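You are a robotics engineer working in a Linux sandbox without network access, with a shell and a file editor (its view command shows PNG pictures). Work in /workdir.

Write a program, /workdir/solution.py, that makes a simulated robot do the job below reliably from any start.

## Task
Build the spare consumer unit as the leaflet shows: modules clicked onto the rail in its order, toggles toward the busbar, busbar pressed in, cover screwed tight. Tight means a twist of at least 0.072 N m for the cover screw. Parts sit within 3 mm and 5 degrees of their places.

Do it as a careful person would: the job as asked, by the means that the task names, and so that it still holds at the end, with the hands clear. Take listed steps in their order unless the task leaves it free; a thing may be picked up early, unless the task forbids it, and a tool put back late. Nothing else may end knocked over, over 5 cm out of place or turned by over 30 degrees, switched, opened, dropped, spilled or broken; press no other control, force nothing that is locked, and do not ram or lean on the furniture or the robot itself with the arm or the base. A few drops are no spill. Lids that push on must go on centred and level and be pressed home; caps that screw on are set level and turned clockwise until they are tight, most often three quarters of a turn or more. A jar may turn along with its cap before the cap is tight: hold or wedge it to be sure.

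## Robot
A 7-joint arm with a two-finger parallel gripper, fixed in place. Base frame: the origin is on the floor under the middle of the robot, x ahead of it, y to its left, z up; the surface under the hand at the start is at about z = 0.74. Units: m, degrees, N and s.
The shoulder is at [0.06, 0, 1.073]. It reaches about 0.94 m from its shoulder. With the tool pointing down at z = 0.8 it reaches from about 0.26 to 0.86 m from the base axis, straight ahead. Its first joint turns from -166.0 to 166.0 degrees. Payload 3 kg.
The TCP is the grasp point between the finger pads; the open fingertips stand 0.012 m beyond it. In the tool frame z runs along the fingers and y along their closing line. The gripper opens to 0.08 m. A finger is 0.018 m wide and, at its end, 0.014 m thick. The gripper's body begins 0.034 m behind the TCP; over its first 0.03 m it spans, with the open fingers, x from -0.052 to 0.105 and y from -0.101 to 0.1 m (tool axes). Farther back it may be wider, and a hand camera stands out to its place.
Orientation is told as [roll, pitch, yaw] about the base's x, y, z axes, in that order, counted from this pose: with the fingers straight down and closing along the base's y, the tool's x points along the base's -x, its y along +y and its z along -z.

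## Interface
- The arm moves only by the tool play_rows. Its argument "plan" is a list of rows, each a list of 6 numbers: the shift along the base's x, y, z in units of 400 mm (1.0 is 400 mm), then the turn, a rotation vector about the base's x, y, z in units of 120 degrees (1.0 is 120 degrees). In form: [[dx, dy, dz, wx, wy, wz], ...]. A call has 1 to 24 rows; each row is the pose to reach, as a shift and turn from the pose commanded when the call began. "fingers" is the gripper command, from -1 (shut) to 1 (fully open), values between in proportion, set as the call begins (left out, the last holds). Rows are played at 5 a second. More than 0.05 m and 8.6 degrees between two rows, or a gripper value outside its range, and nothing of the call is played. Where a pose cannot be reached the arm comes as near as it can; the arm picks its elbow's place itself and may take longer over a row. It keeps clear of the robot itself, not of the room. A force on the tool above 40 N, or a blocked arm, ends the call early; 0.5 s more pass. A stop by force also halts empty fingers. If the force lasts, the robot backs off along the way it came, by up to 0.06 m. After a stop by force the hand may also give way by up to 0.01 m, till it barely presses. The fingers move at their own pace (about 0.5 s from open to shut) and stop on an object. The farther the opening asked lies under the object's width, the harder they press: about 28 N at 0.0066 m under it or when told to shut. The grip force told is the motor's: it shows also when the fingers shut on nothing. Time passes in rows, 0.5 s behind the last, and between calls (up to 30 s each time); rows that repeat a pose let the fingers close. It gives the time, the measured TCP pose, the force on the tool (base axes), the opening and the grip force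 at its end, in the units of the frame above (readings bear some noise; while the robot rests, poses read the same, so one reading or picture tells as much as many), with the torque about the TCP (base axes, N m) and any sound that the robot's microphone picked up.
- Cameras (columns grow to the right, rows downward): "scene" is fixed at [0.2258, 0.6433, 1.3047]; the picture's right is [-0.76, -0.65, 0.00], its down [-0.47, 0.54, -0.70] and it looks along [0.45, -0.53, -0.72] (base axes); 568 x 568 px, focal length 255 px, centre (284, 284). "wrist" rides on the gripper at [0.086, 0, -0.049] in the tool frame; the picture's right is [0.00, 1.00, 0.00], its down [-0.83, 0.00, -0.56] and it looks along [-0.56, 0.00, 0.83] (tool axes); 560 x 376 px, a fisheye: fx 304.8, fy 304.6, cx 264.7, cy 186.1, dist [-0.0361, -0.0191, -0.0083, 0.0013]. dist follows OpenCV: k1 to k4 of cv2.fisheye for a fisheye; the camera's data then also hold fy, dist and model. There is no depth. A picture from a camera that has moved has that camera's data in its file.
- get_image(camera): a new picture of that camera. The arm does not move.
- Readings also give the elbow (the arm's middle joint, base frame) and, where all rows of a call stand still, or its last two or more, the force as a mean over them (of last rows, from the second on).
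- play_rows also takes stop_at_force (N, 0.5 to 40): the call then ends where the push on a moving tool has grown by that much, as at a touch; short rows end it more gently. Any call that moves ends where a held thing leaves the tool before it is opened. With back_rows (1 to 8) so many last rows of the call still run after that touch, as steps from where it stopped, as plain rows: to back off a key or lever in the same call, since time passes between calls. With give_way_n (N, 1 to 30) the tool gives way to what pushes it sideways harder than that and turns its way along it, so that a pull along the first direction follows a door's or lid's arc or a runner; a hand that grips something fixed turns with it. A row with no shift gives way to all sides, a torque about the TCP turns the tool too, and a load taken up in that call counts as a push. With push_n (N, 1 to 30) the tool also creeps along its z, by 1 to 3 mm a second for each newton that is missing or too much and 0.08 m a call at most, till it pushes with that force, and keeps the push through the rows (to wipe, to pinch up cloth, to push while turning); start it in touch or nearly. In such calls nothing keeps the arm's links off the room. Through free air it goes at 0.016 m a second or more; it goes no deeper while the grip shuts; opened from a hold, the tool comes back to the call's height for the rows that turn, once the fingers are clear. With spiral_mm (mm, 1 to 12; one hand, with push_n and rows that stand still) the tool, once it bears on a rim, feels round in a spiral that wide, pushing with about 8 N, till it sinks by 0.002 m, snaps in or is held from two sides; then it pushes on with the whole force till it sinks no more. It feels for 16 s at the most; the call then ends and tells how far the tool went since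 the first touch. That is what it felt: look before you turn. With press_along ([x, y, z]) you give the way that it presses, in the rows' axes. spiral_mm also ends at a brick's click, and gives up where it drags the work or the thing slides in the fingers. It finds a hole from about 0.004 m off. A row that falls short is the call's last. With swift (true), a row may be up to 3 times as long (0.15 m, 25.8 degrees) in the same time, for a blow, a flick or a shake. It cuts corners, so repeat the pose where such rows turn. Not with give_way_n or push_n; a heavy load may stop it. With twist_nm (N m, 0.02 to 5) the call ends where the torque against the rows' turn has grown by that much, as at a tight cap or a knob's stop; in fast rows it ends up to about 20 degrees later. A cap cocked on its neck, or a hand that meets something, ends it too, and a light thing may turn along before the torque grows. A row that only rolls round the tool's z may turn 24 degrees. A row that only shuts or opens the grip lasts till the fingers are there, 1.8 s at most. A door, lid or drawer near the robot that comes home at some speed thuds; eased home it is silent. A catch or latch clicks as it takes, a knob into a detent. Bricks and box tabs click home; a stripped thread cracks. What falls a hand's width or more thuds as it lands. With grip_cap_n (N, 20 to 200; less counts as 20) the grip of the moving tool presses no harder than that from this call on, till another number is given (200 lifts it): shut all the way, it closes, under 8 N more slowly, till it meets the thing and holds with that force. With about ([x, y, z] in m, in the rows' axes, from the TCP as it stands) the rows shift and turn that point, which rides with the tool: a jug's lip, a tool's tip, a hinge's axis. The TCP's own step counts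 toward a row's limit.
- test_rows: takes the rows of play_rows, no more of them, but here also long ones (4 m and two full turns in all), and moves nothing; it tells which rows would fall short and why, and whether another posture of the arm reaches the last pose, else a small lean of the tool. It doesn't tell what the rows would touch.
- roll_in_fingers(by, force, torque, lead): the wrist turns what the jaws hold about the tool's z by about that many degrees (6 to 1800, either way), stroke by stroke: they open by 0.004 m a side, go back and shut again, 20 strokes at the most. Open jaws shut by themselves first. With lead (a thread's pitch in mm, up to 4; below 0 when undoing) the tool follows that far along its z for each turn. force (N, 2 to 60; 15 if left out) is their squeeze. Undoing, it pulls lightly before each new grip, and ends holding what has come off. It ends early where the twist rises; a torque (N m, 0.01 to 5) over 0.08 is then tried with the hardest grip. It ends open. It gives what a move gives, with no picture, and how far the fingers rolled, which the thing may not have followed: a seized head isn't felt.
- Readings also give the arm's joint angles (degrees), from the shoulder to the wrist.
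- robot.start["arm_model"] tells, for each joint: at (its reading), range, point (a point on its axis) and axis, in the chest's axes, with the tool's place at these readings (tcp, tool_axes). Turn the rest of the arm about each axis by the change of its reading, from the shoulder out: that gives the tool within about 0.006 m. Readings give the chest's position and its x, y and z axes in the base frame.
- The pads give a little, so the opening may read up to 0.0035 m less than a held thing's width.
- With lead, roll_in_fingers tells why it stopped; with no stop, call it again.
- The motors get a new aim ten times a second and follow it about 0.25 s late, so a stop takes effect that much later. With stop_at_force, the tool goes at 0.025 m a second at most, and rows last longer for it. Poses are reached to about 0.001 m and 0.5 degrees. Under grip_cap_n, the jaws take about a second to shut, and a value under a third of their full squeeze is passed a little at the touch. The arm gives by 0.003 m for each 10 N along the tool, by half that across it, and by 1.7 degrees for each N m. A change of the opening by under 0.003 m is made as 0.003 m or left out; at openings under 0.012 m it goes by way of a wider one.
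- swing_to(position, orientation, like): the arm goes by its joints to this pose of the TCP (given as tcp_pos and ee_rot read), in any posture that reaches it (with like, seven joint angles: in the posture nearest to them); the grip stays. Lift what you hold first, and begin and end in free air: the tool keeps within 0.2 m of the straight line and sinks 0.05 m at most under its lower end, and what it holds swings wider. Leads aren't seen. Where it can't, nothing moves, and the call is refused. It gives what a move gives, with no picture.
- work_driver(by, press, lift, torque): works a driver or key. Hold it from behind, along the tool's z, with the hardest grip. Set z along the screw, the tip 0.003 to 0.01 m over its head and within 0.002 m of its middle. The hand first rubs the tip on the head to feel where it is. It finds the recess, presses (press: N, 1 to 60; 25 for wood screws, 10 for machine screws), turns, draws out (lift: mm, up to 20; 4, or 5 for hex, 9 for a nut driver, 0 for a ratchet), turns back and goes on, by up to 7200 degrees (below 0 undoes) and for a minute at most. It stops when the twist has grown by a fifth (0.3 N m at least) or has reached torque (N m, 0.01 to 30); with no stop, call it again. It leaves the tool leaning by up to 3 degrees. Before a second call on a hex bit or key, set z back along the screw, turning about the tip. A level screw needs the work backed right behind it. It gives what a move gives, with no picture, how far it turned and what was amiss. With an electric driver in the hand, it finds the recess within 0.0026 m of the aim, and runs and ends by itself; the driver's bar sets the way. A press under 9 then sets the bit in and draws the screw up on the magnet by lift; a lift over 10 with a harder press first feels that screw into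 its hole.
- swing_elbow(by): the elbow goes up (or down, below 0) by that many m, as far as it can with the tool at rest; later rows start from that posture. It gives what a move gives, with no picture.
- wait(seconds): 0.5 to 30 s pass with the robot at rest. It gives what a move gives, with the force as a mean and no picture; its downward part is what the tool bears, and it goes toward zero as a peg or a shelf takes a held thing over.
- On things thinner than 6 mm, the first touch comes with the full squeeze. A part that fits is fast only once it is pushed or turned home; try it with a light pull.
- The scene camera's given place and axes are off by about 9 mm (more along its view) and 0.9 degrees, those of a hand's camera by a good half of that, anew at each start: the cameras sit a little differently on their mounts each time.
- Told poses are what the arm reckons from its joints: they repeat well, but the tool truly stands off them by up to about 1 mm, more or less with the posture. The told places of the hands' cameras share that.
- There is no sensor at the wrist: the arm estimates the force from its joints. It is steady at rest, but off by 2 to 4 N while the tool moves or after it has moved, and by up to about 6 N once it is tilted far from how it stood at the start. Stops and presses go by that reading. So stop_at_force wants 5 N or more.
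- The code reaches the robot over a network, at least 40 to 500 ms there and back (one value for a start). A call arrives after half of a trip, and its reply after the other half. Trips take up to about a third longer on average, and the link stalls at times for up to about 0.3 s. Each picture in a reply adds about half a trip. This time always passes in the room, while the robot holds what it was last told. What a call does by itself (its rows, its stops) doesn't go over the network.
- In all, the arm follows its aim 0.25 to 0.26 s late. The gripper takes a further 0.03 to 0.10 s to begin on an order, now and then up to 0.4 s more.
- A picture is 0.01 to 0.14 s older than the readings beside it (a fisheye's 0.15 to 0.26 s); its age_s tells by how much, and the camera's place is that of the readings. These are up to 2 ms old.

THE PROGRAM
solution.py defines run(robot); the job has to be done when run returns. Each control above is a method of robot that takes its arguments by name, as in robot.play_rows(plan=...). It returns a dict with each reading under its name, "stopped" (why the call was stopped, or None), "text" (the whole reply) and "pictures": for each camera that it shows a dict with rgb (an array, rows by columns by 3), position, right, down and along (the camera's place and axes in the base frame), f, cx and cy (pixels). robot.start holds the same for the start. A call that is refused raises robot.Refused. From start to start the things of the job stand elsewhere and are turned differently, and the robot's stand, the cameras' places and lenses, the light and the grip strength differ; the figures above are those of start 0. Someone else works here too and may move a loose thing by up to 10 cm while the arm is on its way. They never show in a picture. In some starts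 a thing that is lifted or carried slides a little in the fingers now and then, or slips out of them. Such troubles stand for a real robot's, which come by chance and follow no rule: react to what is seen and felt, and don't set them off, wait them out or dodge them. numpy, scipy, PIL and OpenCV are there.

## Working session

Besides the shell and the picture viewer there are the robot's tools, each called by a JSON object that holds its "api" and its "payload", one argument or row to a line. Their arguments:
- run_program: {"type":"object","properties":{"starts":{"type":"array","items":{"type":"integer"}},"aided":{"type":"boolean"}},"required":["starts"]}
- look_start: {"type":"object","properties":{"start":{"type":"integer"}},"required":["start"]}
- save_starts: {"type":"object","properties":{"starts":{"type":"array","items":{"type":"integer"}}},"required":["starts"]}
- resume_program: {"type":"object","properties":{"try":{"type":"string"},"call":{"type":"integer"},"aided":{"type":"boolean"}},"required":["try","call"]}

Start 0 reads:
clock: 0.0
tcp_pos: [0.4998, 0.0611, 1.0051]
ee_rot: [0.0, 0.0, 0.0]
force: [0.0, 0.0, 0.0]
ft_torque: [0.0, 0.0, 0.0]
gripper_width: 0.0799
finger_force: 0.0
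joint angles: [6.3, -12.7, 1.6, 143.3, 0.4, 49.4, 7.6]
elbow: [0.071, 0.0029, 1.3991]
chest position: [-0.0, 0.0001, 1.0732]
chest axes: [[1.0, 0.0, 0.0], [0.0, 1.0, 0.0], [0.0, 0.0, 1.0]]
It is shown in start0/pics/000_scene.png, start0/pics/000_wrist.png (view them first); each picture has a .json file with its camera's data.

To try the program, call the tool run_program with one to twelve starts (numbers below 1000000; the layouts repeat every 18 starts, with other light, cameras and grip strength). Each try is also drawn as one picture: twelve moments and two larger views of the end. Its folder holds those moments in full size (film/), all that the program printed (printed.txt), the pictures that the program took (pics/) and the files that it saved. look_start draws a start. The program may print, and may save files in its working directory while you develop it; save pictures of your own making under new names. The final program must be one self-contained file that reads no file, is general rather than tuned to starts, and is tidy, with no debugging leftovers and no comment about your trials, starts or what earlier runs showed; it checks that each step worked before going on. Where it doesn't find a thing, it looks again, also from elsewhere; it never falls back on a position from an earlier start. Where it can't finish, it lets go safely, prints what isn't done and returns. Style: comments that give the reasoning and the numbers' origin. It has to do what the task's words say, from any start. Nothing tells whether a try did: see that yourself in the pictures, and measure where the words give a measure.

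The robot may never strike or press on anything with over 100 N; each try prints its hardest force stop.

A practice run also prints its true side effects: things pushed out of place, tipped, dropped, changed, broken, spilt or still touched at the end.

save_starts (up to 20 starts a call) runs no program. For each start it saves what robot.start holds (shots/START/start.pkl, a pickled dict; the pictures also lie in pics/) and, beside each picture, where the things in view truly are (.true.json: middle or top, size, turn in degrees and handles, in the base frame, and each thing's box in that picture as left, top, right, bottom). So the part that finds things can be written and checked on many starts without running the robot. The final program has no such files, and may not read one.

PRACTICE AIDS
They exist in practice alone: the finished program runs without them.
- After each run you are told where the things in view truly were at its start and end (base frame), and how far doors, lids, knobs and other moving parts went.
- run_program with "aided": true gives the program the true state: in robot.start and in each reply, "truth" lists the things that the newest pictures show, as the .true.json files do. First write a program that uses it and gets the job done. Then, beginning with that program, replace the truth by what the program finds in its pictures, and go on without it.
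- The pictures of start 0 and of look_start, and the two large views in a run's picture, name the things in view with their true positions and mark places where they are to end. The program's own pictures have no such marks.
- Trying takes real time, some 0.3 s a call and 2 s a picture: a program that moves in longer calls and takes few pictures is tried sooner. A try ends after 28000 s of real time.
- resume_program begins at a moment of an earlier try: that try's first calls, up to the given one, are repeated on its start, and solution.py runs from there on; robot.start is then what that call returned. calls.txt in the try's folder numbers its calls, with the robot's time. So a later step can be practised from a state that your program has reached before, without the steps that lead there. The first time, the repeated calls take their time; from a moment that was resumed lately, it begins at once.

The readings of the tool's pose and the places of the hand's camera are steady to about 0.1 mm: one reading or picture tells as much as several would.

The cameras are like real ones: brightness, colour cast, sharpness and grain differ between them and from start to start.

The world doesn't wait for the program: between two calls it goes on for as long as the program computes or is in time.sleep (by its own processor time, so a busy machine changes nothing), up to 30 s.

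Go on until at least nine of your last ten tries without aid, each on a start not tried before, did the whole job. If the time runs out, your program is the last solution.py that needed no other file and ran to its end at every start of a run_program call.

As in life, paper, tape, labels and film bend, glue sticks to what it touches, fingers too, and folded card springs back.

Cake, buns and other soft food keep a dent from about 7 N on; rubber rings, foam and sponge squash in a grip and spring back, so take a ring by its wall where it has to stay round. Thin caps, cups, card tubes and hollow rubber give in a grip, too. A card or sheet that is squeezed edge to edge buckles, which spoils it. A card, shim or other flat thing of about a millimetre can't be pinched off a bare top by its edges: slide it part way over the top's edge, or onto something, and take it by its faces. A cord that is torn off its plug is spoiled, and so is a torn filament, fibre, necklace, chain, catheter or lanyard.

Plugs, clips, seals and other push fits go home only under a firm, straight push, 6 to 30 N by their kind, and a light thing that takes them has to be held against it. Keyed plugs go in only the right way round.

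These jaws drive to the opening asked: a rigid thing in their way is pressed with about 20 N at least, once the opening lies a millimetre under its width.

```bash
cd /workdir; ls -laR . | head -50; for f in start0/pics/*.json; do echo $f; cat $f; echo; done; nproc; free -g; python3 -V; pip list 2>/dev/null
```

```text
.:
total 16
drwxr-xr-x  4 agent agent 4096 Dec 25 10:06 .
drwxr-xr-x 22 root  root  4096 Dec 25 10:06 ..
drwxr-xr-x  2 agent agent 4096 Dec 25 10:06 pics
drwxr-xr-x  3 agent agent 4096 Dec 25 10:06 start0

./pics:
total 8
drwxr-xr-x 2 agent agent 4096 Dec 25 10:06 .
drwxr-xr-x 4 agent agent 4096 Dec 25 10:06 ..

./start0:
total 12
drwxr-xr-x 3 agent agent 4096 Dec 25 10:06 .
drwxr-xr-x 4 agent agent 4096 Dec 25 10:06 ..
drwxr-xr-x 2 agent agent 4096 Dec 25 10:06 pics

./start0/pics:
total 820
drwxr-xr-x 2 agent agent   4096 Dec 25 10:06 .
drwxr-xr-x 3 agent agent   4096 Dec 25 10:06 ..
-rw-r--r-- 1 agent agent    199 Jan  1  1970 000_scene.json
-rw-r--r-- 1 agent agent 533742 Jan  1  1970 000_scene.png
-rw-r--r-- 1 agent agent    272 Jan  1  1970 000_wrist.json
-rw-r--r-- 1 agent agent 283386 Jan  1  1970 000_wrist.png
start0/pics/000_scene.json
{"position": [0.2258, 0.6433, 1.3047], "right": [-0.7568, -0.6536, 0.0], "down": [-0.4697, 0.5439, -0.6954], "along": [0.4545, -0.5263, -0.7186], "f": 255.3, "cx": 284.0, "cy": 284.0, "age_s": 0.035}
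start0/pics/000_wrist.json
{"position": [0.4146, 0.0613, 1.0545], "right": [-0.0007, 1.0, 0.0013], "down": [0.827, -0.0002, 0.5621], "along": [0.5621, 0.0014, -0.827], "f": 304.8, "cx": 264.7, "cy": 186.1, "fy": 304.6, "dist": [-0.0361, -0.0191, -0.0083, 0.0013], "model": "fisheye", "age_s": 0.161}
2
               total        used        free      shared  buff/cache   available
Mem:               3           0           3           0           0           3
Swap:              0           0           0
Python 3.13.15
```

View /workdir/start0/pics/000_scene.png

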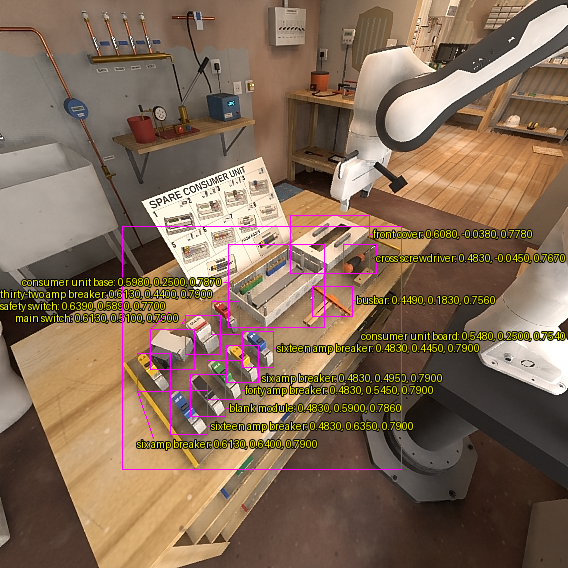

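View /workdir/start0/pics/000_wrist.png

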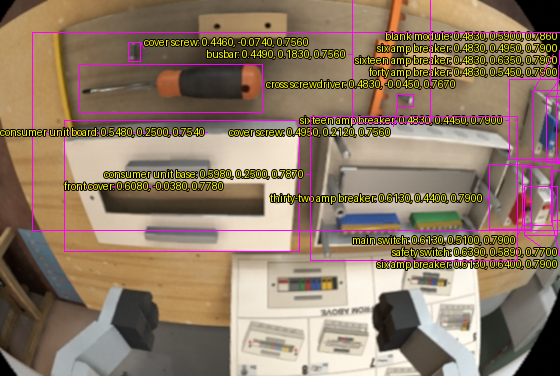

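{"api": "save_starts", "payload": {
  "starts": [0,1,2,3,4,5,6,7,8,9,10,11,12,13,14,15,16,17]
}}

```text
shots/0: start.pkl, pics/000_scene.true.json, pics/000_wrist.true.json
shots/1: start.pkl, pics/000_scene.true.json, pics/000_wrist.true.json
shots/2: start.pkl, pics/000_scene.true.json, pics/000_wrist.true.json
shots/3: start.pkl, pics/000_scene.true.json, pics/000_wrist.true.json
shots/4: start.pkl, pics/000_scene.true.json, pics/000_wrist.true.json
shots/5: start.pkl, pics/000_scene.true.json, pics/000_wrist.true.json
shots/6: start.pkl, pics/000_scene.true.json, pics/000_wrist.true.json
shots/7: start.pkl, pics/000_scene.true.json, pics/000_wrist.true.json
shots/8: start.pkl, pics/000_scene.true.json, pics/000_wrist.true.json
shots/9: start.pkl, pics/000_scene.true.json, pics/000_wrist.true.json
shots/10: start.pkl, pics/000_scene.true.json, pics/000_wrist.true.json
shots/11: start.pkl, pics/000_scene.true.json, pics/000_wrist.true.json
shots/12: start.pkl, pics/000_scene.true.json, pics/000_wrist.true.json
shots/13: start.pkl, pics/000_scene.true.json, pics/000_wrist.true.json
shots/14: start.pkl, pics/000_scene.true.json, pics/000_wrist.true.json
shots/15: start.pkl, pics/000_scene.true.json, pics/000_wrist.true.json
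shots/16: start.pkl, pics/000_scene.true.json, pics/000_wrist.true.json
shots/17: start.pkl, pics/000_scene.true.json, pics/000_wrist.true.json
```

```bash
cd /workdir; ls -R . | head -80; python3 -c "
import numpy, scipy, cv2, PIL
print(numpy.__version__, scipy.__version__, cv2.__version__, PIL.__version__)"; python3 -c "import torch" ; python3 -c "import sklearn"; python3 -c "import matplotlib"; which gcc g++ cc; fc-list | head
```

```text
.:
pics
shots
start0

./pics:

./shots:
0
1
10
11
12
13
14
15
16
17
2
3
4
5
6
7
8
9

./shots/0:
pics
start.pkl

./shots/0/pics:
000_scene.json
000_scene.png
000_scene.true.json
000_wrist.json
000_wrist.png
000_wrist.true.json

./shots/1:
pics
start.pkl

./shots/1/pics:
000_scene.json
000_scene.png
000_scene.true.json
000_wrist.json
000_wrist.png
000_wrist.true.json

./shots/10:
pics
start.pkl

./shots/10/pics:
000_scene.json
000_scene.png
000_scene.true.json
000_wrist.json
000_wrist.png
000_wrist.true.json

./shots/11:
pics
start.pkl

./shots/11/pics:
000_scene.json
000_scene.png
000_scene.true.json
000_wrist.json
000_wrist.png
000_wrist.true.json

./shots/12:
pics
start.pkl

./shots/12/pics:
2.3.5 1.16.1 4.12.0 12.3.0Traceback (most recent call last):
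  File "<string>", line 1, in <module>
    import torch
ModuleNotFoundError: No module named 'torch'
Traceback (most recent call last):
  File "<string>", line 1, in <module>
    import sklearn
ModuleNotFoundError: No module named 'sklearn'
Traceback (most recent call last):
  File "<string>", line 1, in <module>
    import matplotlib
ModuleNotFoundError: No module named 'matplotlib'
which: no gcc in (/usr/local/sbin:/usr/local/bin:/usr/sbin:/usr/bin:/sbin:/bin)
which: no g++ in (/usr/local/sbin:/usr/local/bin:/usr/sbin:/usr/bin:/sbin:/bin)
which: no cc in (/usr/local/sbin:/usr/local/bin:/usr/sbin:/usr/bin:/sbin:/bin)
bash: fc-list: command not found
```

```bash
cd /workdir; cat shots/0/pics/000_scene.true.json; echo; cat shots/0/pics/000_wrist.true.json; echo; python3 -c "
import pickle
d=pickle.load(open('shots/0/start.pkl','rb'))
for k,v in d.items():
    if k=='pictures':
        for c,p in v.items(): print(c,{a:(b.shape if hasattr(b,'shape') else b) for a,b in p.items()})
    else: print(k,':',v)
"
```

```text
{"time_s": 0.0, "things": [{"name": "front cover", "centre": [0.608, -0.038, 0.778], "size": [0.263, 0.157, 0.052], "yaw": -90.0, "tilt": 0, "foot_top_z": [0.752, 0.804], "box": [290, 215, 369, 273]}, {"name": "main switch", "centre": [0.613, 0.51, 0.79], "size": [0.036, 0.084, 0.076], "yaw": -90.0, "tilt": 0, "foot_top_z": [0.752, 0.828], "box": [185, 315, 220, 354]}, {"name": "safety switch", "centre": [0.639, 0.589, 0.77], "size": [0.036, 0.084, 0.076], "yaw": 49.0, "tilt": 90, "foot_top_z": [0.752, 0.787], "box": [150, 329, 194, 369]}, {"name": "forty amp breaker", "centre": [0.483, 0.545, 0.79], "size": [0.018, 0.084, 0.076], "yaw": -90.0, "tilt": 0, "foot_top_z": [0.752, 0.828], "box": [207, 360, 241, 399]}, {"name": "thirty-two amp breaker", "centre":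 [0.613, 0.44, 0.79], "size": [0.018, 0.084, 0.076], "yaw": -90.0, "tilt": 0, "foot_top_z": [0.752, 0.828], "box": [211, 301, 239, 334]}, {"name": "sixteen amp breaker", "centre": [0.483, 0.635, 0.79], "size": [0.018, 0.084, 0.076], "yaw": -90.0, "tilt": 0, "foot_top_z": [0.752, 0.828], "box": [170, 390, 207, 434]}, {"name": "sixteen amp breaker", "centre": [0.483, 0.445, 0.79], "size": [0.018, 0.084, 0.076], "yaw": -90.0, "tilt": 0, "foot_top_z": [0.752, 0.828], "box": [242, 331, 273, 367]}, {"name": "six amp breaker", "centre": [0.483, 0.495, 0.79], "size": [0.018, 0.084, 0.076], "yaw": -90.0, "tilt": 0, "foot_top_z": [0.752, 0.828], "box": [226, 345, 258, 382]}, {"name": "six amp breaker", "centre": [0.613, 0.64, 0.79], "size": [0.018, 0.084, 0.076], "yaw": -90.0, "tilt": 0, "foot_top_z": [0.752, 0.828], "box": [137, 353, 170, 391]}, {"name": "blank module", "centre": [0.483, 0.59, 0.786], "size": [0.018, 0.084, 0.068], "yaw": -90.0, "tilt": 0, "foot_top_z": [0.752, 0.82], "box": [190, 374, 225, 416]}, {"name": "busbar", "centre": [0.449, 0.183, 0.756], "size": [0.14, 0.009, 0.026], "yaw": -6.0, "tilt": 90, "foot_top_z": [0.752, 0.761], "box": [312, 286, 352, 316]}, {"name": "cover screw", "centre": [0.495, 0.212, 0.756], "size": [0.009, 0.009, 0.018], "yaw": -102.0, "tilt": 79, "foot_top_z": [0.749, 0.762]}, {"name": "cover screw", "centre": [0.446, -0.074, 0.756], "size": [0.009, 0.009, 0.018], "yaw": 173.0, "tilt": 79, "foot_top_z": [0.749, 0.762]}, {"name": "cross screwdriver", "centre": [0.483, -0.045, 0.767], "size": [0.204, 0.034, 0.031], "yaw": -90.0, "tilt": 0, "foot_top_z": [0.752, 0.783], "handles": [[0.483, 0.011, 0.767]], "box": [343, 244, 376, 273]}, {"name": "consumer unit board", "centre": [0.548, 0.25, 0.754], "size": [0.86, 0.296, 0.028], "yaw": -90.0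, "tilt": 0, "foot_top_z": [0.74, 0.768], "box": [122, 226, 401, 469]}, {"name": "consumer unit base", "centre": [0.598, 0.25, 0.787], "size": [0.256, 0.15, 0.07], "yaw": -90.0, "tilt": 0, "foot_top_z": [0.752, 0.821], "box": [228, 244, 324, 327]}]}
{"time_s": 0.0, "things": [{"name": "front cover", "centre": [0.608, -0.038, 0.778], "size": [0.263, 0.157, 0.052], "yaw": -90.0, "tilt": 0, "foot_top_z": [0.752, 0.804], "box": [64, 120, 299, 251]}, {"name": "main switch", "centre": [0.613, 0.51, 0.79], "size": [0.036, 0.084, 0.076], "yaw": -90.0, "tilt": 0, "foot_top_z": [0.752, 0.828], "box": [522, 166, 552, 225]}, {"name": "safety switch", "centre": [0.639, 0.589, 0.77], "size": [0.036, 0.084, 0.076], "yaw": 49.0, "tilt": 90, "foot_top_z": [0.752, 0.787], "box": [524, 186, 557, 235]}, {"name": "forty amp breaker", "centre": [0.483, 0.545, 0.79], "size": [0.018, 0.084, 0.076], "yaw": -90.0, "tilt": 0, "foot_top_z": [0.752, 0.828], "box": [546, 96, 578, 162]}, {"name": "thirty-two amp breaker", "centre": [0.613, 0.44, 0.79], "size": [0.018, 0.084, 0.076], "yaw": -90.0, "tilt": 0, "foot_top_z": [0.752, 0.828], "box": [489, 164, 531, 229]}, {"name": "sixteen amp breaker", "centre": [0.483, 0.635, 0.79], "size": [0.018, 0.084, 0.076], "yaw": -90.0, "tilt": 0, "foot_top_z": [0.752, 0.828], "box": [564, 107, 578, 163]}, {"name": "sixteen amp breaker", "centre": [0.483, 0.445, 0.79], "size": [0.018, 0.084, 0.076], "yaw": -90.0, "tilt": 0, "foot_top_z": [0.752, 0.828], "box": [509, 79, 563, 159]}, {"name": "six amp breaker", "centre": [0.483, 0.495, 0.79], "size": [0.018, 0.084, 0.076], "yaw": -90.0, "tilt": 0, "foot_top_z": [0.752, 0.828], "box": [533, 90, 573, 161]}, {"name": "six amp breaker", "centre": [0.613, 0.64, 0.79], "size": [0.018, 0.084, 0.076], "yaw": -90.0, "tilt": 0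, "foot_top_z": [0.752, 0.828], "box": [551, 170, 573, 220]}, {"name": "blank module", "centre": [0.483, 0.59, 0.786], "size": [0.018, 0.084, 0.068], "yaw": -90.0, "tilt": 0, "foot_top_z": [0.752, 0.82], "box": [556, 102, 578, 163]}, {"name": "busbar", "centre": [0.449, 0.183, 0.756], "size": [0.14, 0.009, 0.026], "yaw": -6.0, "tilt": 90, "foot_top_z": [0.752, 0.761], "box": [352, -16, 430, 122]}, {"name": "cover screw", "centre": [0.495, 0.212, 0.756], "size": [0.009, 0.009, 0.018], "yaw": -102.0, "tilt": 79, "foot_top_z": [0.749, 0.762], "box": [397, 94, 413, 106]}, {"name": "cover screw", "centre": [0.446, -0.074, 0.756], "size": [0.009, 0.009, 0.018], "yaw": 173.0, "tilt": 79, "foot_top_z": [0.749, 0.762], "box": [128, 42, 140, 61]}, {"name": "cross screwdriver", "centre": [0.483, -0.045, 0.767], "size": [0.204, 0.034, 0.031], "yaw": -90.0, "tilt": 0, "foot_top_z": [0.752, 0.783], "handles": [[0.483, 0.011, 0.767]], "box": [79, 64, 262, 112]}, {"name": "consumer unit board", "centre": [0.548, 0.25, 0.754], "size": [0.86, 0.296, 0.028], "yaw": -90.0, "tilt": 0, "foot_top_z": [0.74, 0.768], "box": [32, 32, 578, 230]}, {"name": "consumer unit base", "centre": [0.598, 0.25, 0.787], "size": [0.256, 0.15, 0.07], "yaw": -90.0, "tilt": 0, "foot_top_z": [0.752, 0.821], "box": [310, 116, 517, 260]}]}
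stopped : None
text : clock: 0.0
tcp_pos: [0.4998, 0.0611, 1.0051]
ee_rot: [0.0, 0.0, 0.0]
force: [0.0, 0.0, 0.0]
ft_torque: [0.0, 0.0, 0.0]
gripper_width: 0.0799
finger_force: 0.0
joint angles: [6.3, -12.7, 1.6, 143.3, 0.4, 49.4, 7.6]
elbow: [0.071, 0.0029, 1.3991]
chest position: [-0.0, 0.0001, 1.0732]
chest axes: [[1.0, 0.0, 0.0], [0.0, 1.0, 0.0], [0.0, 0.0, 1.0]]
clock : 0.0
tcp_pos : [0.4998, 0.0611, 1.0051]
ee_rot : [0.0, 0.0, 0.0]
force : [0.0, 0.0, 0.0]
ft_torque : [0.0, 0.0, 0.0]
gripper_width : 0.0799
finger_force : 0.0
joint angles : [6.3, -12.7, 1.6, 143.3, 0.4, 49.4, 7.6]
elbow : [0.071, 0.0029, 1.3991]
chest position : [-0.0, 0.0001, 1.0732]
chest axes : [[1.0, 0.0, 0.0], [0.0, 1.0, 0.0], [0.0, 0.0, 1.0]]
scene {'position': (3,), 'right': (3,), 'down': (3,), 'along': (3,), 'f': 255.3, 'cx': 284.0, 'cy': 284.0, 'age_s': 0.035, 'rgb': (568, 568, 3)}
wrist {'position': (3,), 'right': (3,), 'down': (3,), 'along': (3,), 'f': 304.8, 'cx': 264.7, 'cy': 186.1, 'fy': 304.6, 'dist': (4,), 'model': 'fisheye', 'age_s': 0.161, 'rgb': (376, 560, 3)}
arm_model : {'at': [6.32, -12.68, 1.57, 143.31, 0.43, 49.41, 7.57], 'range': [[-164.0, 164.0], [-99.0, 99.0], [-164.0, 164.0], [6.0, 174.0], [-164.0, 164.0], [-33.0, 179.0], [-209.0, 119.0]], 'point': [[0.06, 0.0, 0.0], [0.06, 0.0, 0.0], [-0.0089, -0.0076, 0.3083], [0.0708, 0.0035, 0.3264], [0.4128, 0.0496, 0.1389], [0.4128, 0.0496, 0.1389], [0.5, 0.0611, 0.0319]], 'axis': [[0.0, 0.0, 1.0], [-0.1102, 0.9939, 0.0], [-0.2181, -0.0242, 0.9756], [-0.1368, 0.9906, -0.006], [0.7523, 0.0999, -0.6512], [-0.1319, 0.9913, -0.0003], [-0.0007, -0.0004, -1.0]], 'slides': [False, False, False, False, False, False, False], 'tcp': [0.4999, 0.0611, -0.0681], 'tool_axes': [[-1.0, -0.0002, 0.0007], [-0.0002, 1.0, -0.0004], [-0.0007, -0.0004, -1.0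]]}
```

```bash
cd /workdir; python3 -c "
import cv2, numpy as np
for g in range(2):
    ims=[cv2.imread(f'shots/{i}/pics/000_scene.png') for i in range(9*g,9*g+9)]
    print([i.shape for i in ims])
    ims=[cv2.resize(i,(568,568)) for i in ims]
    cv2.imwrite(f'/tmp/sc{g}.png',np.vstack([np.hstack(ims[3*r:3*r+3]) for r in range(3)]))
    ims=[cv2.imread(f'shots/{i}/pics/000_wrist.png') for i in range(9*g,9*g+9)]
    print([i.shape for i in ims])
    ims=[cv2.resize(i,(560,376)) for i in ims]
    cv2.imwrite(f'/tmp/wr{g}.png',np.vstack([np.hstack(ims[3*r:3*r+3]) for r in range(3)]))
"
```

```text
[(568, 568, 3), (568, 568, 3), (568, 568, 3), (568, 568, 3), (568, 568, 3), (568, 568, 3), (568, 568, 3), (568, 568, 3), (568, 568, 3)]
[(376, 560, 3), (376, 560, 3), (376, 560, 3), (376, 560, 3), (376, 560, 3), (376, 560, 3), (376, 560, 3), (376, 560, 3), (376, 560, 3)]
[(568, 568, 3), (568, 568, 3), (568, 568, 3), (568, 568, 3), (568, 568, 3), (568, 568, 3), (568, 568, 3), (568, 568, 3), (568, 568, 3)]
[(376, 560, 3), (376, 560, 3), (376, 560, 3), (376, 560, 3), (376, 560, 3), (376, 560, 3), (376, 560, 3), (376, 560, 3), (376, 560, 3)]
```

View /tmp/sc0.png

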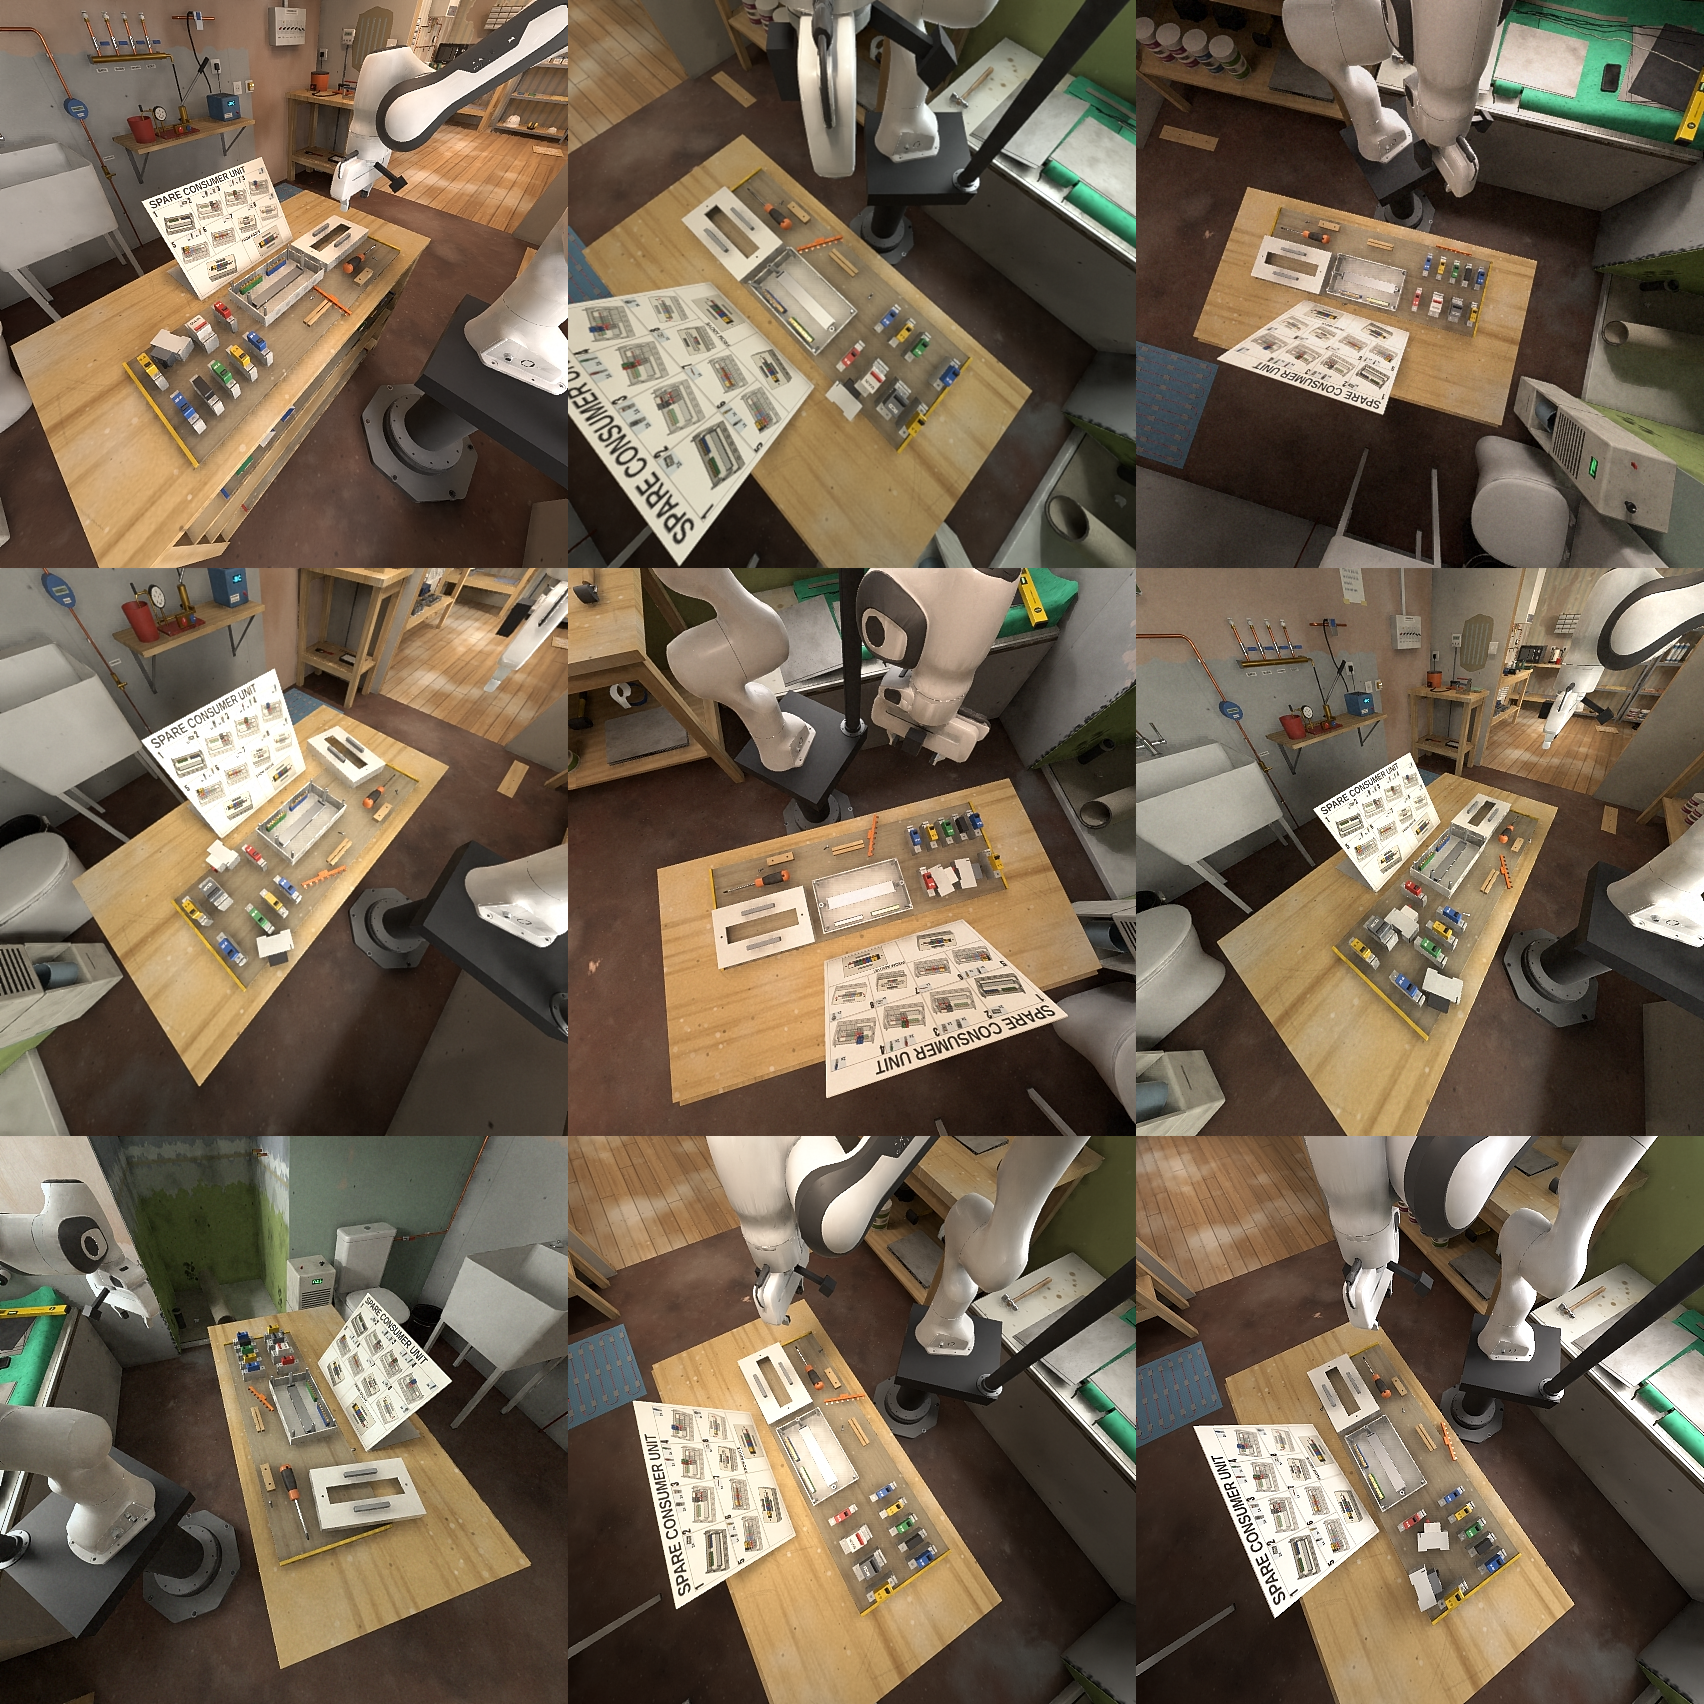

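View /tmp/wr0.png

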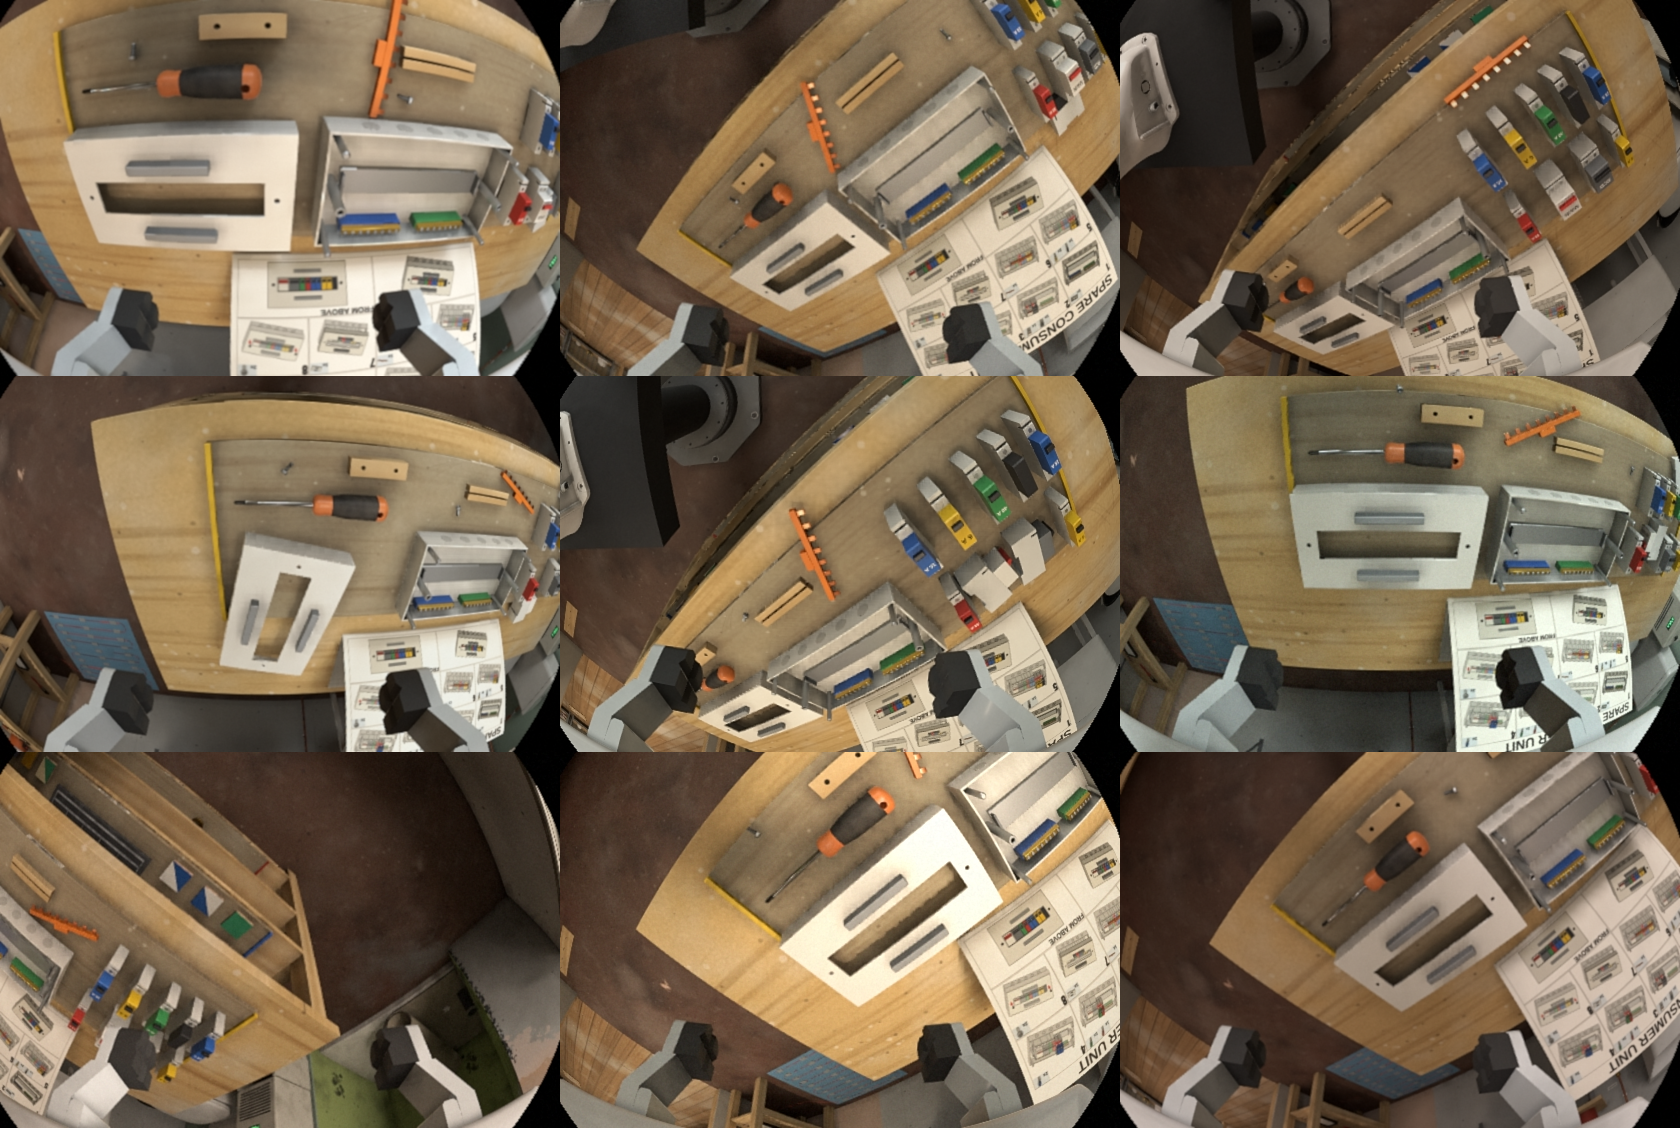

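```bash
cd /workdir; python3 -c "
import json,pickle
for i in range(18):
    d=pickle.load(open(f'shots/{i}/start.pkl','rb'))
    T={}
    a=json.load(open(f'shots/{i}/pics/000_scene.true.json'))['things']
    print('==',i,d['tcp_pos'],d['ee_rot'],d['chest position'],d['pictures']['scene']['position'])
    print('; '.join(f\"{t['name'].replace(' amp breaker','').replace('consumer unit ','')} {t['centre'][0]:.3f},{t['centre'][1]:.3f},{t['centre'][2]:.3f} {t['yaw']:.0f}\"+(f\"/{t['tilt']}\" if t['tilt'] else '') for t in a))
"
```

```text
== 0 [0.4998, 0.0611, 1.0051] [0.0, 0.0, 0.0] [-0.0, 0.0001, 1.0732] [0.2258 0.6433 1.3047]
front cover 0.608,-0.038,0.778 -90; main switch 0.613,0.510,0.790 -90; safety switch 0.639,0.589,0.770 49/90; forty 0.483,0.545,0.790 -90; thirty-two 0.613,0.440,0.790 -90; sixteen 0.483,0.635,0.790 -90; sixteen 0.483,0.445,0.790 -90; six 0.483,0.495,0.790 -90; six 0.613,0.640,0.790 -90; blank module 0.483,0.590,0.786 -90; busbar 0.449,0.183,0.756 -6/90; cover screw 0.495,0.212,0.756 -102/79; cover screw 0.446,-0.074,0.756 173/79; cross screwdriver 0.483,-0.045,0.767 -90; board 0.548,0.250,0.754 -90; base 0.598,0.250,0.787 -90
== 1 [0.24, 0.407, 1.0981] [0.0, 0.0, 0.0] [0.0002, 0.0, 1.0728] [0.2199 0.6471 1.3012]
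front cover 0.563,0.368,0.778 -45; main switch 0.179,0.759,0.790 -45; safety switch 0.130,0.808,0.790 -45; forty 0.062,0.692,0.790 -45; thirty-two 0.229,0.709,0.790 -45; sixteen -0.001,0.755,0.790 -45; sixteen 0.133,0.621,0.790 -45; six 0.098,0.656,0.790 -45; six 0.087,0.851,0.790 -45; blank module 0.239,0.807,0.761 48/90; busbar 0.315,0.393,0.756 17/90; cover screw 0.170,0.557,0.756 -129/79; board 0.317,0.529,0.754 -45; base 0.352,0.564,0.787 -45; cross screwdriver 0.479,0.274,0.767 -45
== 2 [0.0334, 0.413, 1.0659] [0.0, 0.1, 0.0] [0.0, -0.0, 1.0729] [0.2194 0.649  1.4611]
front cover 0.563,0.297,0.778 -45; main switch 0.179,0.688,0.790 -45; safety switch 0.129,0.738,0.790 -45; forty 0.062,0.621,0.790 -45; thirty-two 0.228,0.639,0.790 -45; sixteen -0.001,0.684,0.790 -45; sixteen 0.133,0.550,0.790 -45; six 0.098,0.585,0.790 -45; six 0.087,0.780,0.790 -45; blank module 0.030,0.653,0.786 -45; busbar 0.013,0.546,0.753 -45/144; board 0.317,0.458,0.754 -45
== 3 [0.4132, -0.155, 1.0846] [0.0, -0.1, 0.0] [0.0001, -0.0001, 1.073] [0.4037 0.496  1.3025]
front cover 0.674,-0.136,0.778 167; main switch 0.687,0.458,0.770 -6/90; safety switch 0.613,0.530,0.790 -90; forty 0.483,0.495,0.790 -90; thirty-two 0.613,0.390,0.790 -90; sixteen 0.483,0.585,0.790 -90; sixteen 0.483,0.395,0.790 -90; six 0.483,0.445,0.790 -90; six 0.613,0.590,0.790 -90; blank module 0.407,0.516,0.761 144/90; busbar 0.435,0.290,0.756 66/90; cover screw 0.483,0.143,0.756 19/79; cover screw 0.435,-0.127,0.756 139/79; cross screwdriver 0.483,-0.095,0.767 -90
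== 4 [0.0458, 0.4435, 1.0271] [0.0, 0.0, 0.0] [-0.0002, -0.0002, 1.073] [0.3973 0.4984 1.4615]
front cover 0.563,0.297,0.778 -45; main switch 0.190,0.682,0.770 88/90; safety switch 0.140,0.739,0.770 80/90; forty 0.062,0.621,0.790 -45; thirty-two 0.229,0.638,0.790 -45; sixteen -0.001,0.684,0.790 -45; sixteen 0.133,0.550,0.790 -45; six 0.098,0.585,0.790 -45; six 0.087,0.780,0.790 -45; blank module 0.031,0.653,0.786 -45; busbar 0.171,0.432,0.756 20/90; board 0.317,0.458,0.754 -45; base 0.352,0.493,0.787 -45
== 5 [0.4751, -0.0939, 1.0988] [0.0, -0.1, 0.0] [-0.0003, -0.0, 1.0729] [0.4052 0.643  1.3043]
front cover 0.608,-0.088,0.778 -90; main switch 0.584,0.465,0.770 -59/90; safety switch 0.613,0.530,0.790 -90; forty 0.483,0.495,0.790 -90; thirty-two 0.613,0.390,0.790 -90; sixteen 0.483,0.585,0.790 -90; sixteen 0.483,0.395,0.790 -90; six 0.483,0.445,0.790 -90; six 0.613,0.590,0.790 -90; blank module 0.420,0.544,0.761 99/90; busbar 0.424,0.130,0.756 121/90; cover screw 0.458,0.345,0.756 9/79; cover screw 0.396,-0.078,0.749 -161/21; cross screwdriver 0.483,-0.095,0.767 -90
== 6 [0.4338, 0.1748, 1.0391] [0.0, 0.0, 0.1] [0.0001, 0.0, 1.073] [ 0.0568 -0.4963  1.4639]
front cover 0.374,-0.561,0.778 -54; main switch 0.759,-0.108,0.790 -135; safety switch 0.808,-0.058,0.790 -135; forty 0.692,0.009,0.790 -135; thirty-two 0.709,-0.157,0.790 -135; sixteen 0.755,0.072,0.790 -135; sixteen 0.621,-0.062,0.790 -135; six 0.656,-0.027,0.790 -135; six 0.851,-0.016,0.790 -135; blank module 0.723,0.041,0.786 -135; busbar 0.543,-0.138,0.756 66/90; cover screw 0.501,-0.493,0.749 -29/127
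== 7 [0.4634, 0.2732, 1.0474] [0.0, 0.0, 0.0] [0.0, -0.0001, 1.0728] [0.221  0.6462 1.4617]
front cover 0.563,0.368,0.778 -45; main switch 0.179,0.759,0.790 -45; safety switch 0.130,0.808,0.790 -45; forty 0.062,0.692,0.790 -45; thirty-two 0.229,0.709,0.790 -45; sixteen -0.001,0.755,0.790 -45; sixteen 0.133,0.621,0.790 -45; six 0.098,0.656,0.790 -45; six 0.087,0.851,0.790 -45; blank module 0.031,0.723,0.786 -45; busbar 0.322,0.354,0.756 25/90; cover screw 0.301,0.458,0.756 -79/79; cover screw 0.456,0.193,0.756 -122/79; cross screwdriver 0.479,0.274,0.767 -45; board 0.317,0.529,0.754 -45; base 0.352,0.564,0.787 -45
== 8 [0.3901, 0.2879, 1.0987] [0.0, 0.0, 0.0] [0.0001, -0.0, 1.073] [0.2211 0.6458 1.4618]
front cover 0.563,0.368,0.778 -45; main switch 0.164,0.732,0.770 -19/90; safety switch 0.150,0.849,0.770 121/90; forty 0.062,0.692,0.790 -45; thirty-two 0.228,0.709,0.790 -45; sixteen -0.001,0.755,0.790 -45; sixteen 0.133,0.621,0.790 -45; six 0.098,0.656,0.790 -45; six 0.087,0.851,0.790 -45; blank module 0.030,0.723,0.786 -45; busbar 0.171,0.451,0.753 118/71; cover screw 0.344,0.379,0.755 -121/80; cross screwdriver 0.479,0.274,0.767 -45; board 0.317,0.529,0.754 -45; base 0.352,0.564,0.787 -45
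== 9 [0.393, 0.2814, 1.0855] [0.0, -0.1, -0.1] [0.0, 0.0001, 1.0729] [0.3974 0.4983 1.4615]
front cover 0.634,0.368,0.778 -45; main switch 0.297,0.783,0.770 60/90; safety switch 0.200,0.808,0.790 -45; forty 0.133,0.692,0.790 -45; thirty-two 0.299,0.709,0.790 -45; sixteen 0.069,0.755,0.790 -45; sixteen 0.204,0.621,0.790 -45; six 0.168,0.656,0.790 -45; six 0.158,0.851,0.790 -45; blank module 0.101,0.723,0.786 -45; busbar 0.304,0.416,0.756 -40/90; cover screw 0.335,0.496,0.756 176/79; cross screwdriver 0.550,0.274,0.767 -45; board 0.388,0.529,0.754 -45; base 0.423,0.564,0.787 -45
== 10 [0.4156, -0.0203, 1.0373] [0.0, 0.0, 0.0] [-0.0, -0.0001, 1.073] [0.4025 0.6418 1.3043]
front cover 0.608,-0.088,0.778 -90; main switch 0.692,0.450,0.770 -8/90; safety switch 0.613,0.530,0.790 -90; forty 0.483,0.495,0.790 -90; thirty-two 0.613,0.390,0.790 -90; sixteen 0.483,0.585,0.790 -90; sixteen 0.483,0.395,0.790 -90; six 0.483,0.445,0.790 -90; six 0.613,0.590,0.790 -90; blank module 0.483,0.540,0.786 -90; busbar 0.439,0.307,0.756 -62/90; cover screw 0.420,0.199,0.756 148/79; cover screw 0.428,-0.033,0.763 -90; cross screwdriver 0.483,-0.095,0.767 -90; board 0.548,0.200,0.754 -90; base 0.598,0.200,0.787 -90
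== 11 [0.0839, 0.3977, 1.1004] [0.0, 0.0, 0.0] [0.0001, 0.0, 1.073] [0.2203 0.6474 1.3014]
front cover 0.598,0.332,0.778 -45; main switch 0.262,0.763,0.770 51/90; safety switch 0.171,0.727,0.770 51/90; forty 0.098,0.656,0.790 -45; thirty-two 0.264,0.674,0.790 -45; sixteen 0.034,0.720,0.790 -45; sixteen 0.168,0.585,0.790 -45; six 0.133,0.621,0.790 -45; six 0.122,0.815,0.790 -45; blank module 0.066,0.688,0.786 -45; busbar 0.314,0.309,0.754 -14/102
== 12 [0.142, 0.4258, 1.045] [0.0, 0.0, 0.0] [0.0001, 0.0, 1.0731] [0.3983 0.6445 1.4624]
front cover 0.658,-0.038,0.778 -90; main switch 0.663,0.510,0.790 -90; safety switch 0.663,0.580,0.790 -90; forty 0.533,0.545,0.790 -90; thirty-two 0.663,0.440,0.790 -90; sixteen 0.533,0.635,0.790 -90; sixteen 0.533,0.445,0.790 -90; six 0.533,0.495,0.790 -90; six 0.663,0.640,0.790 -90; blank module 0.533,0.590,0.786 -90; busbar 0.460,0.289,0.756 -111/90
== 13 [0.033, 0.4171, 1.0164] [0.0, 0.0, -0.1] [0.0, -0.0, 1.073] [0.3975 0.6453 1.4623]
front cover 0.634,0.368,0.778 -45; main switch 0.250,0.759,0.790 -45; safety switch 0.200,0.808,0.790 -45; forty 0.133,0.692,0.790 -45; thirty-two 0.299,0.709,0.790 -45; sixteen 0.069,0.755,0.790 -45; sixteen 0.204,0.621,0.790 -45; six 0.168,0.656,0.790 -45; six 0.158,0.851,0.790 -45; blank module 0.101,0.723,0.786 -45; busbar 0.317,0.458,0.768 -45
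== 14 [0.1216, 0.5378, 1.1011] [0.1, 0.0, 0.0] [0.0, -0.0001, 1.0729] [0.3969 0.4989 1.4615]
front cover 0.528,0.332,0.778 -45; main switch 0.164,0.724,0.770 8/90; safety switch 0.094,0.773,0.790 -45; forty 0.027,0.656,0.790 -45; thirty-two 0.193,0.674,0.790 -45; sixteen -0.037,0.720,0.790 -45; sixteen 0.098,0.585,0.790 -45; six 0.062,0.621,0.790 -45; six 0.052,0.815,0.790 -45; blank module -0.005,0.688,0.786 -45; busbar 0.145,0.456,0.756 46/90; base 0.317,0.529,0.787 -45; board 0.282,0.494,0.754 -45
== 15 [0.0225, 0.5222, 1.0925] [0.0, 0.1, 0.0] [-0.0001, 0.0001, 1.073] [0.2192 0.4992 1.4611]
front cover 0.598,0.332,0.778 -45; main switch 0.238,0.764,0.770 85/90; safety switch 0.167,0.716,0.770 31/90; forty 0.098,0.656,0.790 -45; thirty-two 0.264,0.674,0.790 -45; sixteen 0.034,0.720,0.790 -45; sixteen 0.168,0.585,0.790 -45; six 0.133,0.621,0.790 -45; six 0.123,0.815,0.790 -45; blank module 0.066,0.688,0.786 -45; busbar 0.139,0.497,0.756 158/90
== 16 [0.4006, 0.2728, 1.0285] [0.0, 0.0, 0.0] [0.0001, -0.0001, 1.073] [0.0544 0.647  1.3025]
front cover 0.537,0.347,0.778 -47; main switch 0.144,0.723,0.790 -45; safety switch 0.094,0.773,0.790 -45; forty 0.027,0.656,0.790 -45; thirty-two 0.193,0.674,0.790 -45; sixteen -0.037,0.720,0.790 -45; sixteen 0.098,0.585,0.790 -45; six 0.062,0.621,0.790 -45; six 0.052,0.815,0.790 -45; blank module 0.106,0.854,0.786 48; busbar 0.159,0.424,0.756 106/90; cover screw 0.244,0.364,0.756 -162/79; cover screw 0.381,0.160,0.743 -38/80; cross screwdriver 0.444,0.239,0.767 -45; board 0.282,0.494,0.754 -45; base 0.317,0.529,0.787 -45
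== 17 [0.3363, 0.3496, 1.1021] [0.0, 0.0, 0.0] [-0.0, -0.0, 1.073] [0.3999 0.6459 1.3018]
front cover 0.775,0.297,0.778 -45; main switch 0.391,0.688,0.790 -45; safety switch 0.383,0.769,0.770 78/90; forty 0.274,0.621,0.790 -45; thirty-two 0.441,0.639,0.790 -45; sixteen 0.211,0.684,0.790 -45; sixteen 0.345,0.550,0.790 -45; six 0.310,0.585,0.790 -45; six 0.299,0.780,0.790 -45; blank module 0.243,0.653,0.786 -45; busbar 0.358,0.435,0.756 144/90; board 0.529,0.458,0.754 -45; base 0.564,0.494,0.787 -45
```

```bash
mkdir -p /workdir/dev && cd /workdir && cat > dev/xlib.py <<'EOF'
import numpy as np, cv2, pickle, json
from scipy.spatial.transform import Rotation as Rot
R0 = np.diag([-1.0, 1.0, -1.0])
def rz(a): return Rot.from_euler('z', a, degrees=True).as_matrix()
def ry(a): return Rot.from_euler('y', a, degrees=True).as_matrix()
def rx(a): return Rot.from_euler('x', a, degrees=True).as_matrix()
def pose_of(r):
    return np.array(r['tcp_pos'], float), Rot.from_euler('xyz', r['ee_rot'], degrees=True).as_matrix() @ R0
class Arm:
    def __init__(s, robot):
        s.r = robot; s.last = robot.start; s.p, s.R = pose_of(robot.start); s.n = 0
    def go(s, p=None, R=None, step=0.04, astep=8.0, hold=0, **kw):
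        p = s.p if p is None else np.array(p, float); R = s.R if R is None else R
        d = p - s.p; w = Rot.from_matrix(R @ s.R.T).as_rotvec(degrees=True)
        n = max(1, int(np.ceil(max(np.linalg.norm(d) / step, np.linalg.norm(w) / astep))))
        k = 0
        while k < n:
            m = min(24 - hold, n - k)
            rows = [list(d * (i + 1) / n / 0.4) + list(w * (i + 1) / n / 120) for i in range(m)]
            if k + m == n: rows += [rows[-1]] * hold
            r = s.r.play_rows(plan=rows, **kw); s.last = r
            if r['stopped']:
                print('STOP', r['stopped']); s.p, s.R = pose_of(r); return r
            s.p = s.p + d * m / n; s.R = Rot.from_rotvec(w * m / n, degrees=True).as_matrix() @ s.R
            k += m
        return r
    def snap(s, name, cam='wrist'):
        r = s.r.get_image(camera=cam)
        pic = r['pictures'][cam]
        pickle.dump({'pic': pic, 'tcp': s.last['tcp_pos'], 'rot': s.last['ee_rot'], 'truth': r.get('truth')}, open(f'{name}.pkl', 'wb'))
        return r
    def look(s, name, target, dist, yaw, down=56, fingers=None):
        """camera looks at target from dist, heading yaw, pitched down by `down`"""
        R = rz(yaw) @ ry(down - 55.8) @ R0
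        along = R @ np.array([-0.562, 0, 0.827]); c = np.array(target) - dist * along
        p = c - R @ np.array([0.086, 0, -0.049])
        r = s.go(p, R, hold=2)
        print(name, 'aim', p.round(4), 'got', r['tcp_pos'], r['ee_rot'], r['joint angles'])
        return s.snap(name)
EOF
cat > dev/t1.py <<'EOF'
def run(robot):
    a = Arm(robot)
    r = a.go(a.p + [0, 0.02, 0]); print(r['text']); print(list(r.keys()), list(r['pictures'].keys()))
    r = robot.get_image(camera='wrist'); print(r['text']); print(list(r.keys()))
    a.look('leaf0', [0.80, 0.25, 0.87], 0.35, 0, 35)
    for i, (y, z, x) in enumerate([(0.37, 0.91, 0.83), (0.25, 0.91, 0.83), (0.13, 0.91, 0.83), (0.37, 0.83, 0.765), (0.25, 0.83, 0.765), (0.13, 0.83, 0.765)]):
        a.look(f'leaf{i+1}', [x, y, z], 0.19, 0, 45)
    a.look('base0', [0.598, 0.25, 0.76], 0.25, 0, 80)
    a.look('base1', [0.598, 0.19, 0.76], 0.19, 0, 65)
    a.look('base2', [0.598, 0.31, 0.76], 0.19, 0, 65)
    a.look('mod0', [0.55, 0.54, 0.78], 0.25, 0, 75)
    a.look('mod1', [0.483, 0.47, 0.79], 0.16, 45, 56)
    a.look('mod2', [0.63, 0.57, 0.78], 0.17, 30, 60)
    a.go(a.p + [0, 0, 0.05])
    a.look('bus0', [0.46, 0.21, 0.755], 0.18, 0, 70)
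    a.look('scr0', [0.45, -0.03, 0.755], 0.18, 0, 70)
    a.look('cov0', [0.608, -0.038, 0.8], 0.2, 0, 70)
EOF
cat dev/xlib.py dev/t1.py > solution.py
```

```text
(no output)
```

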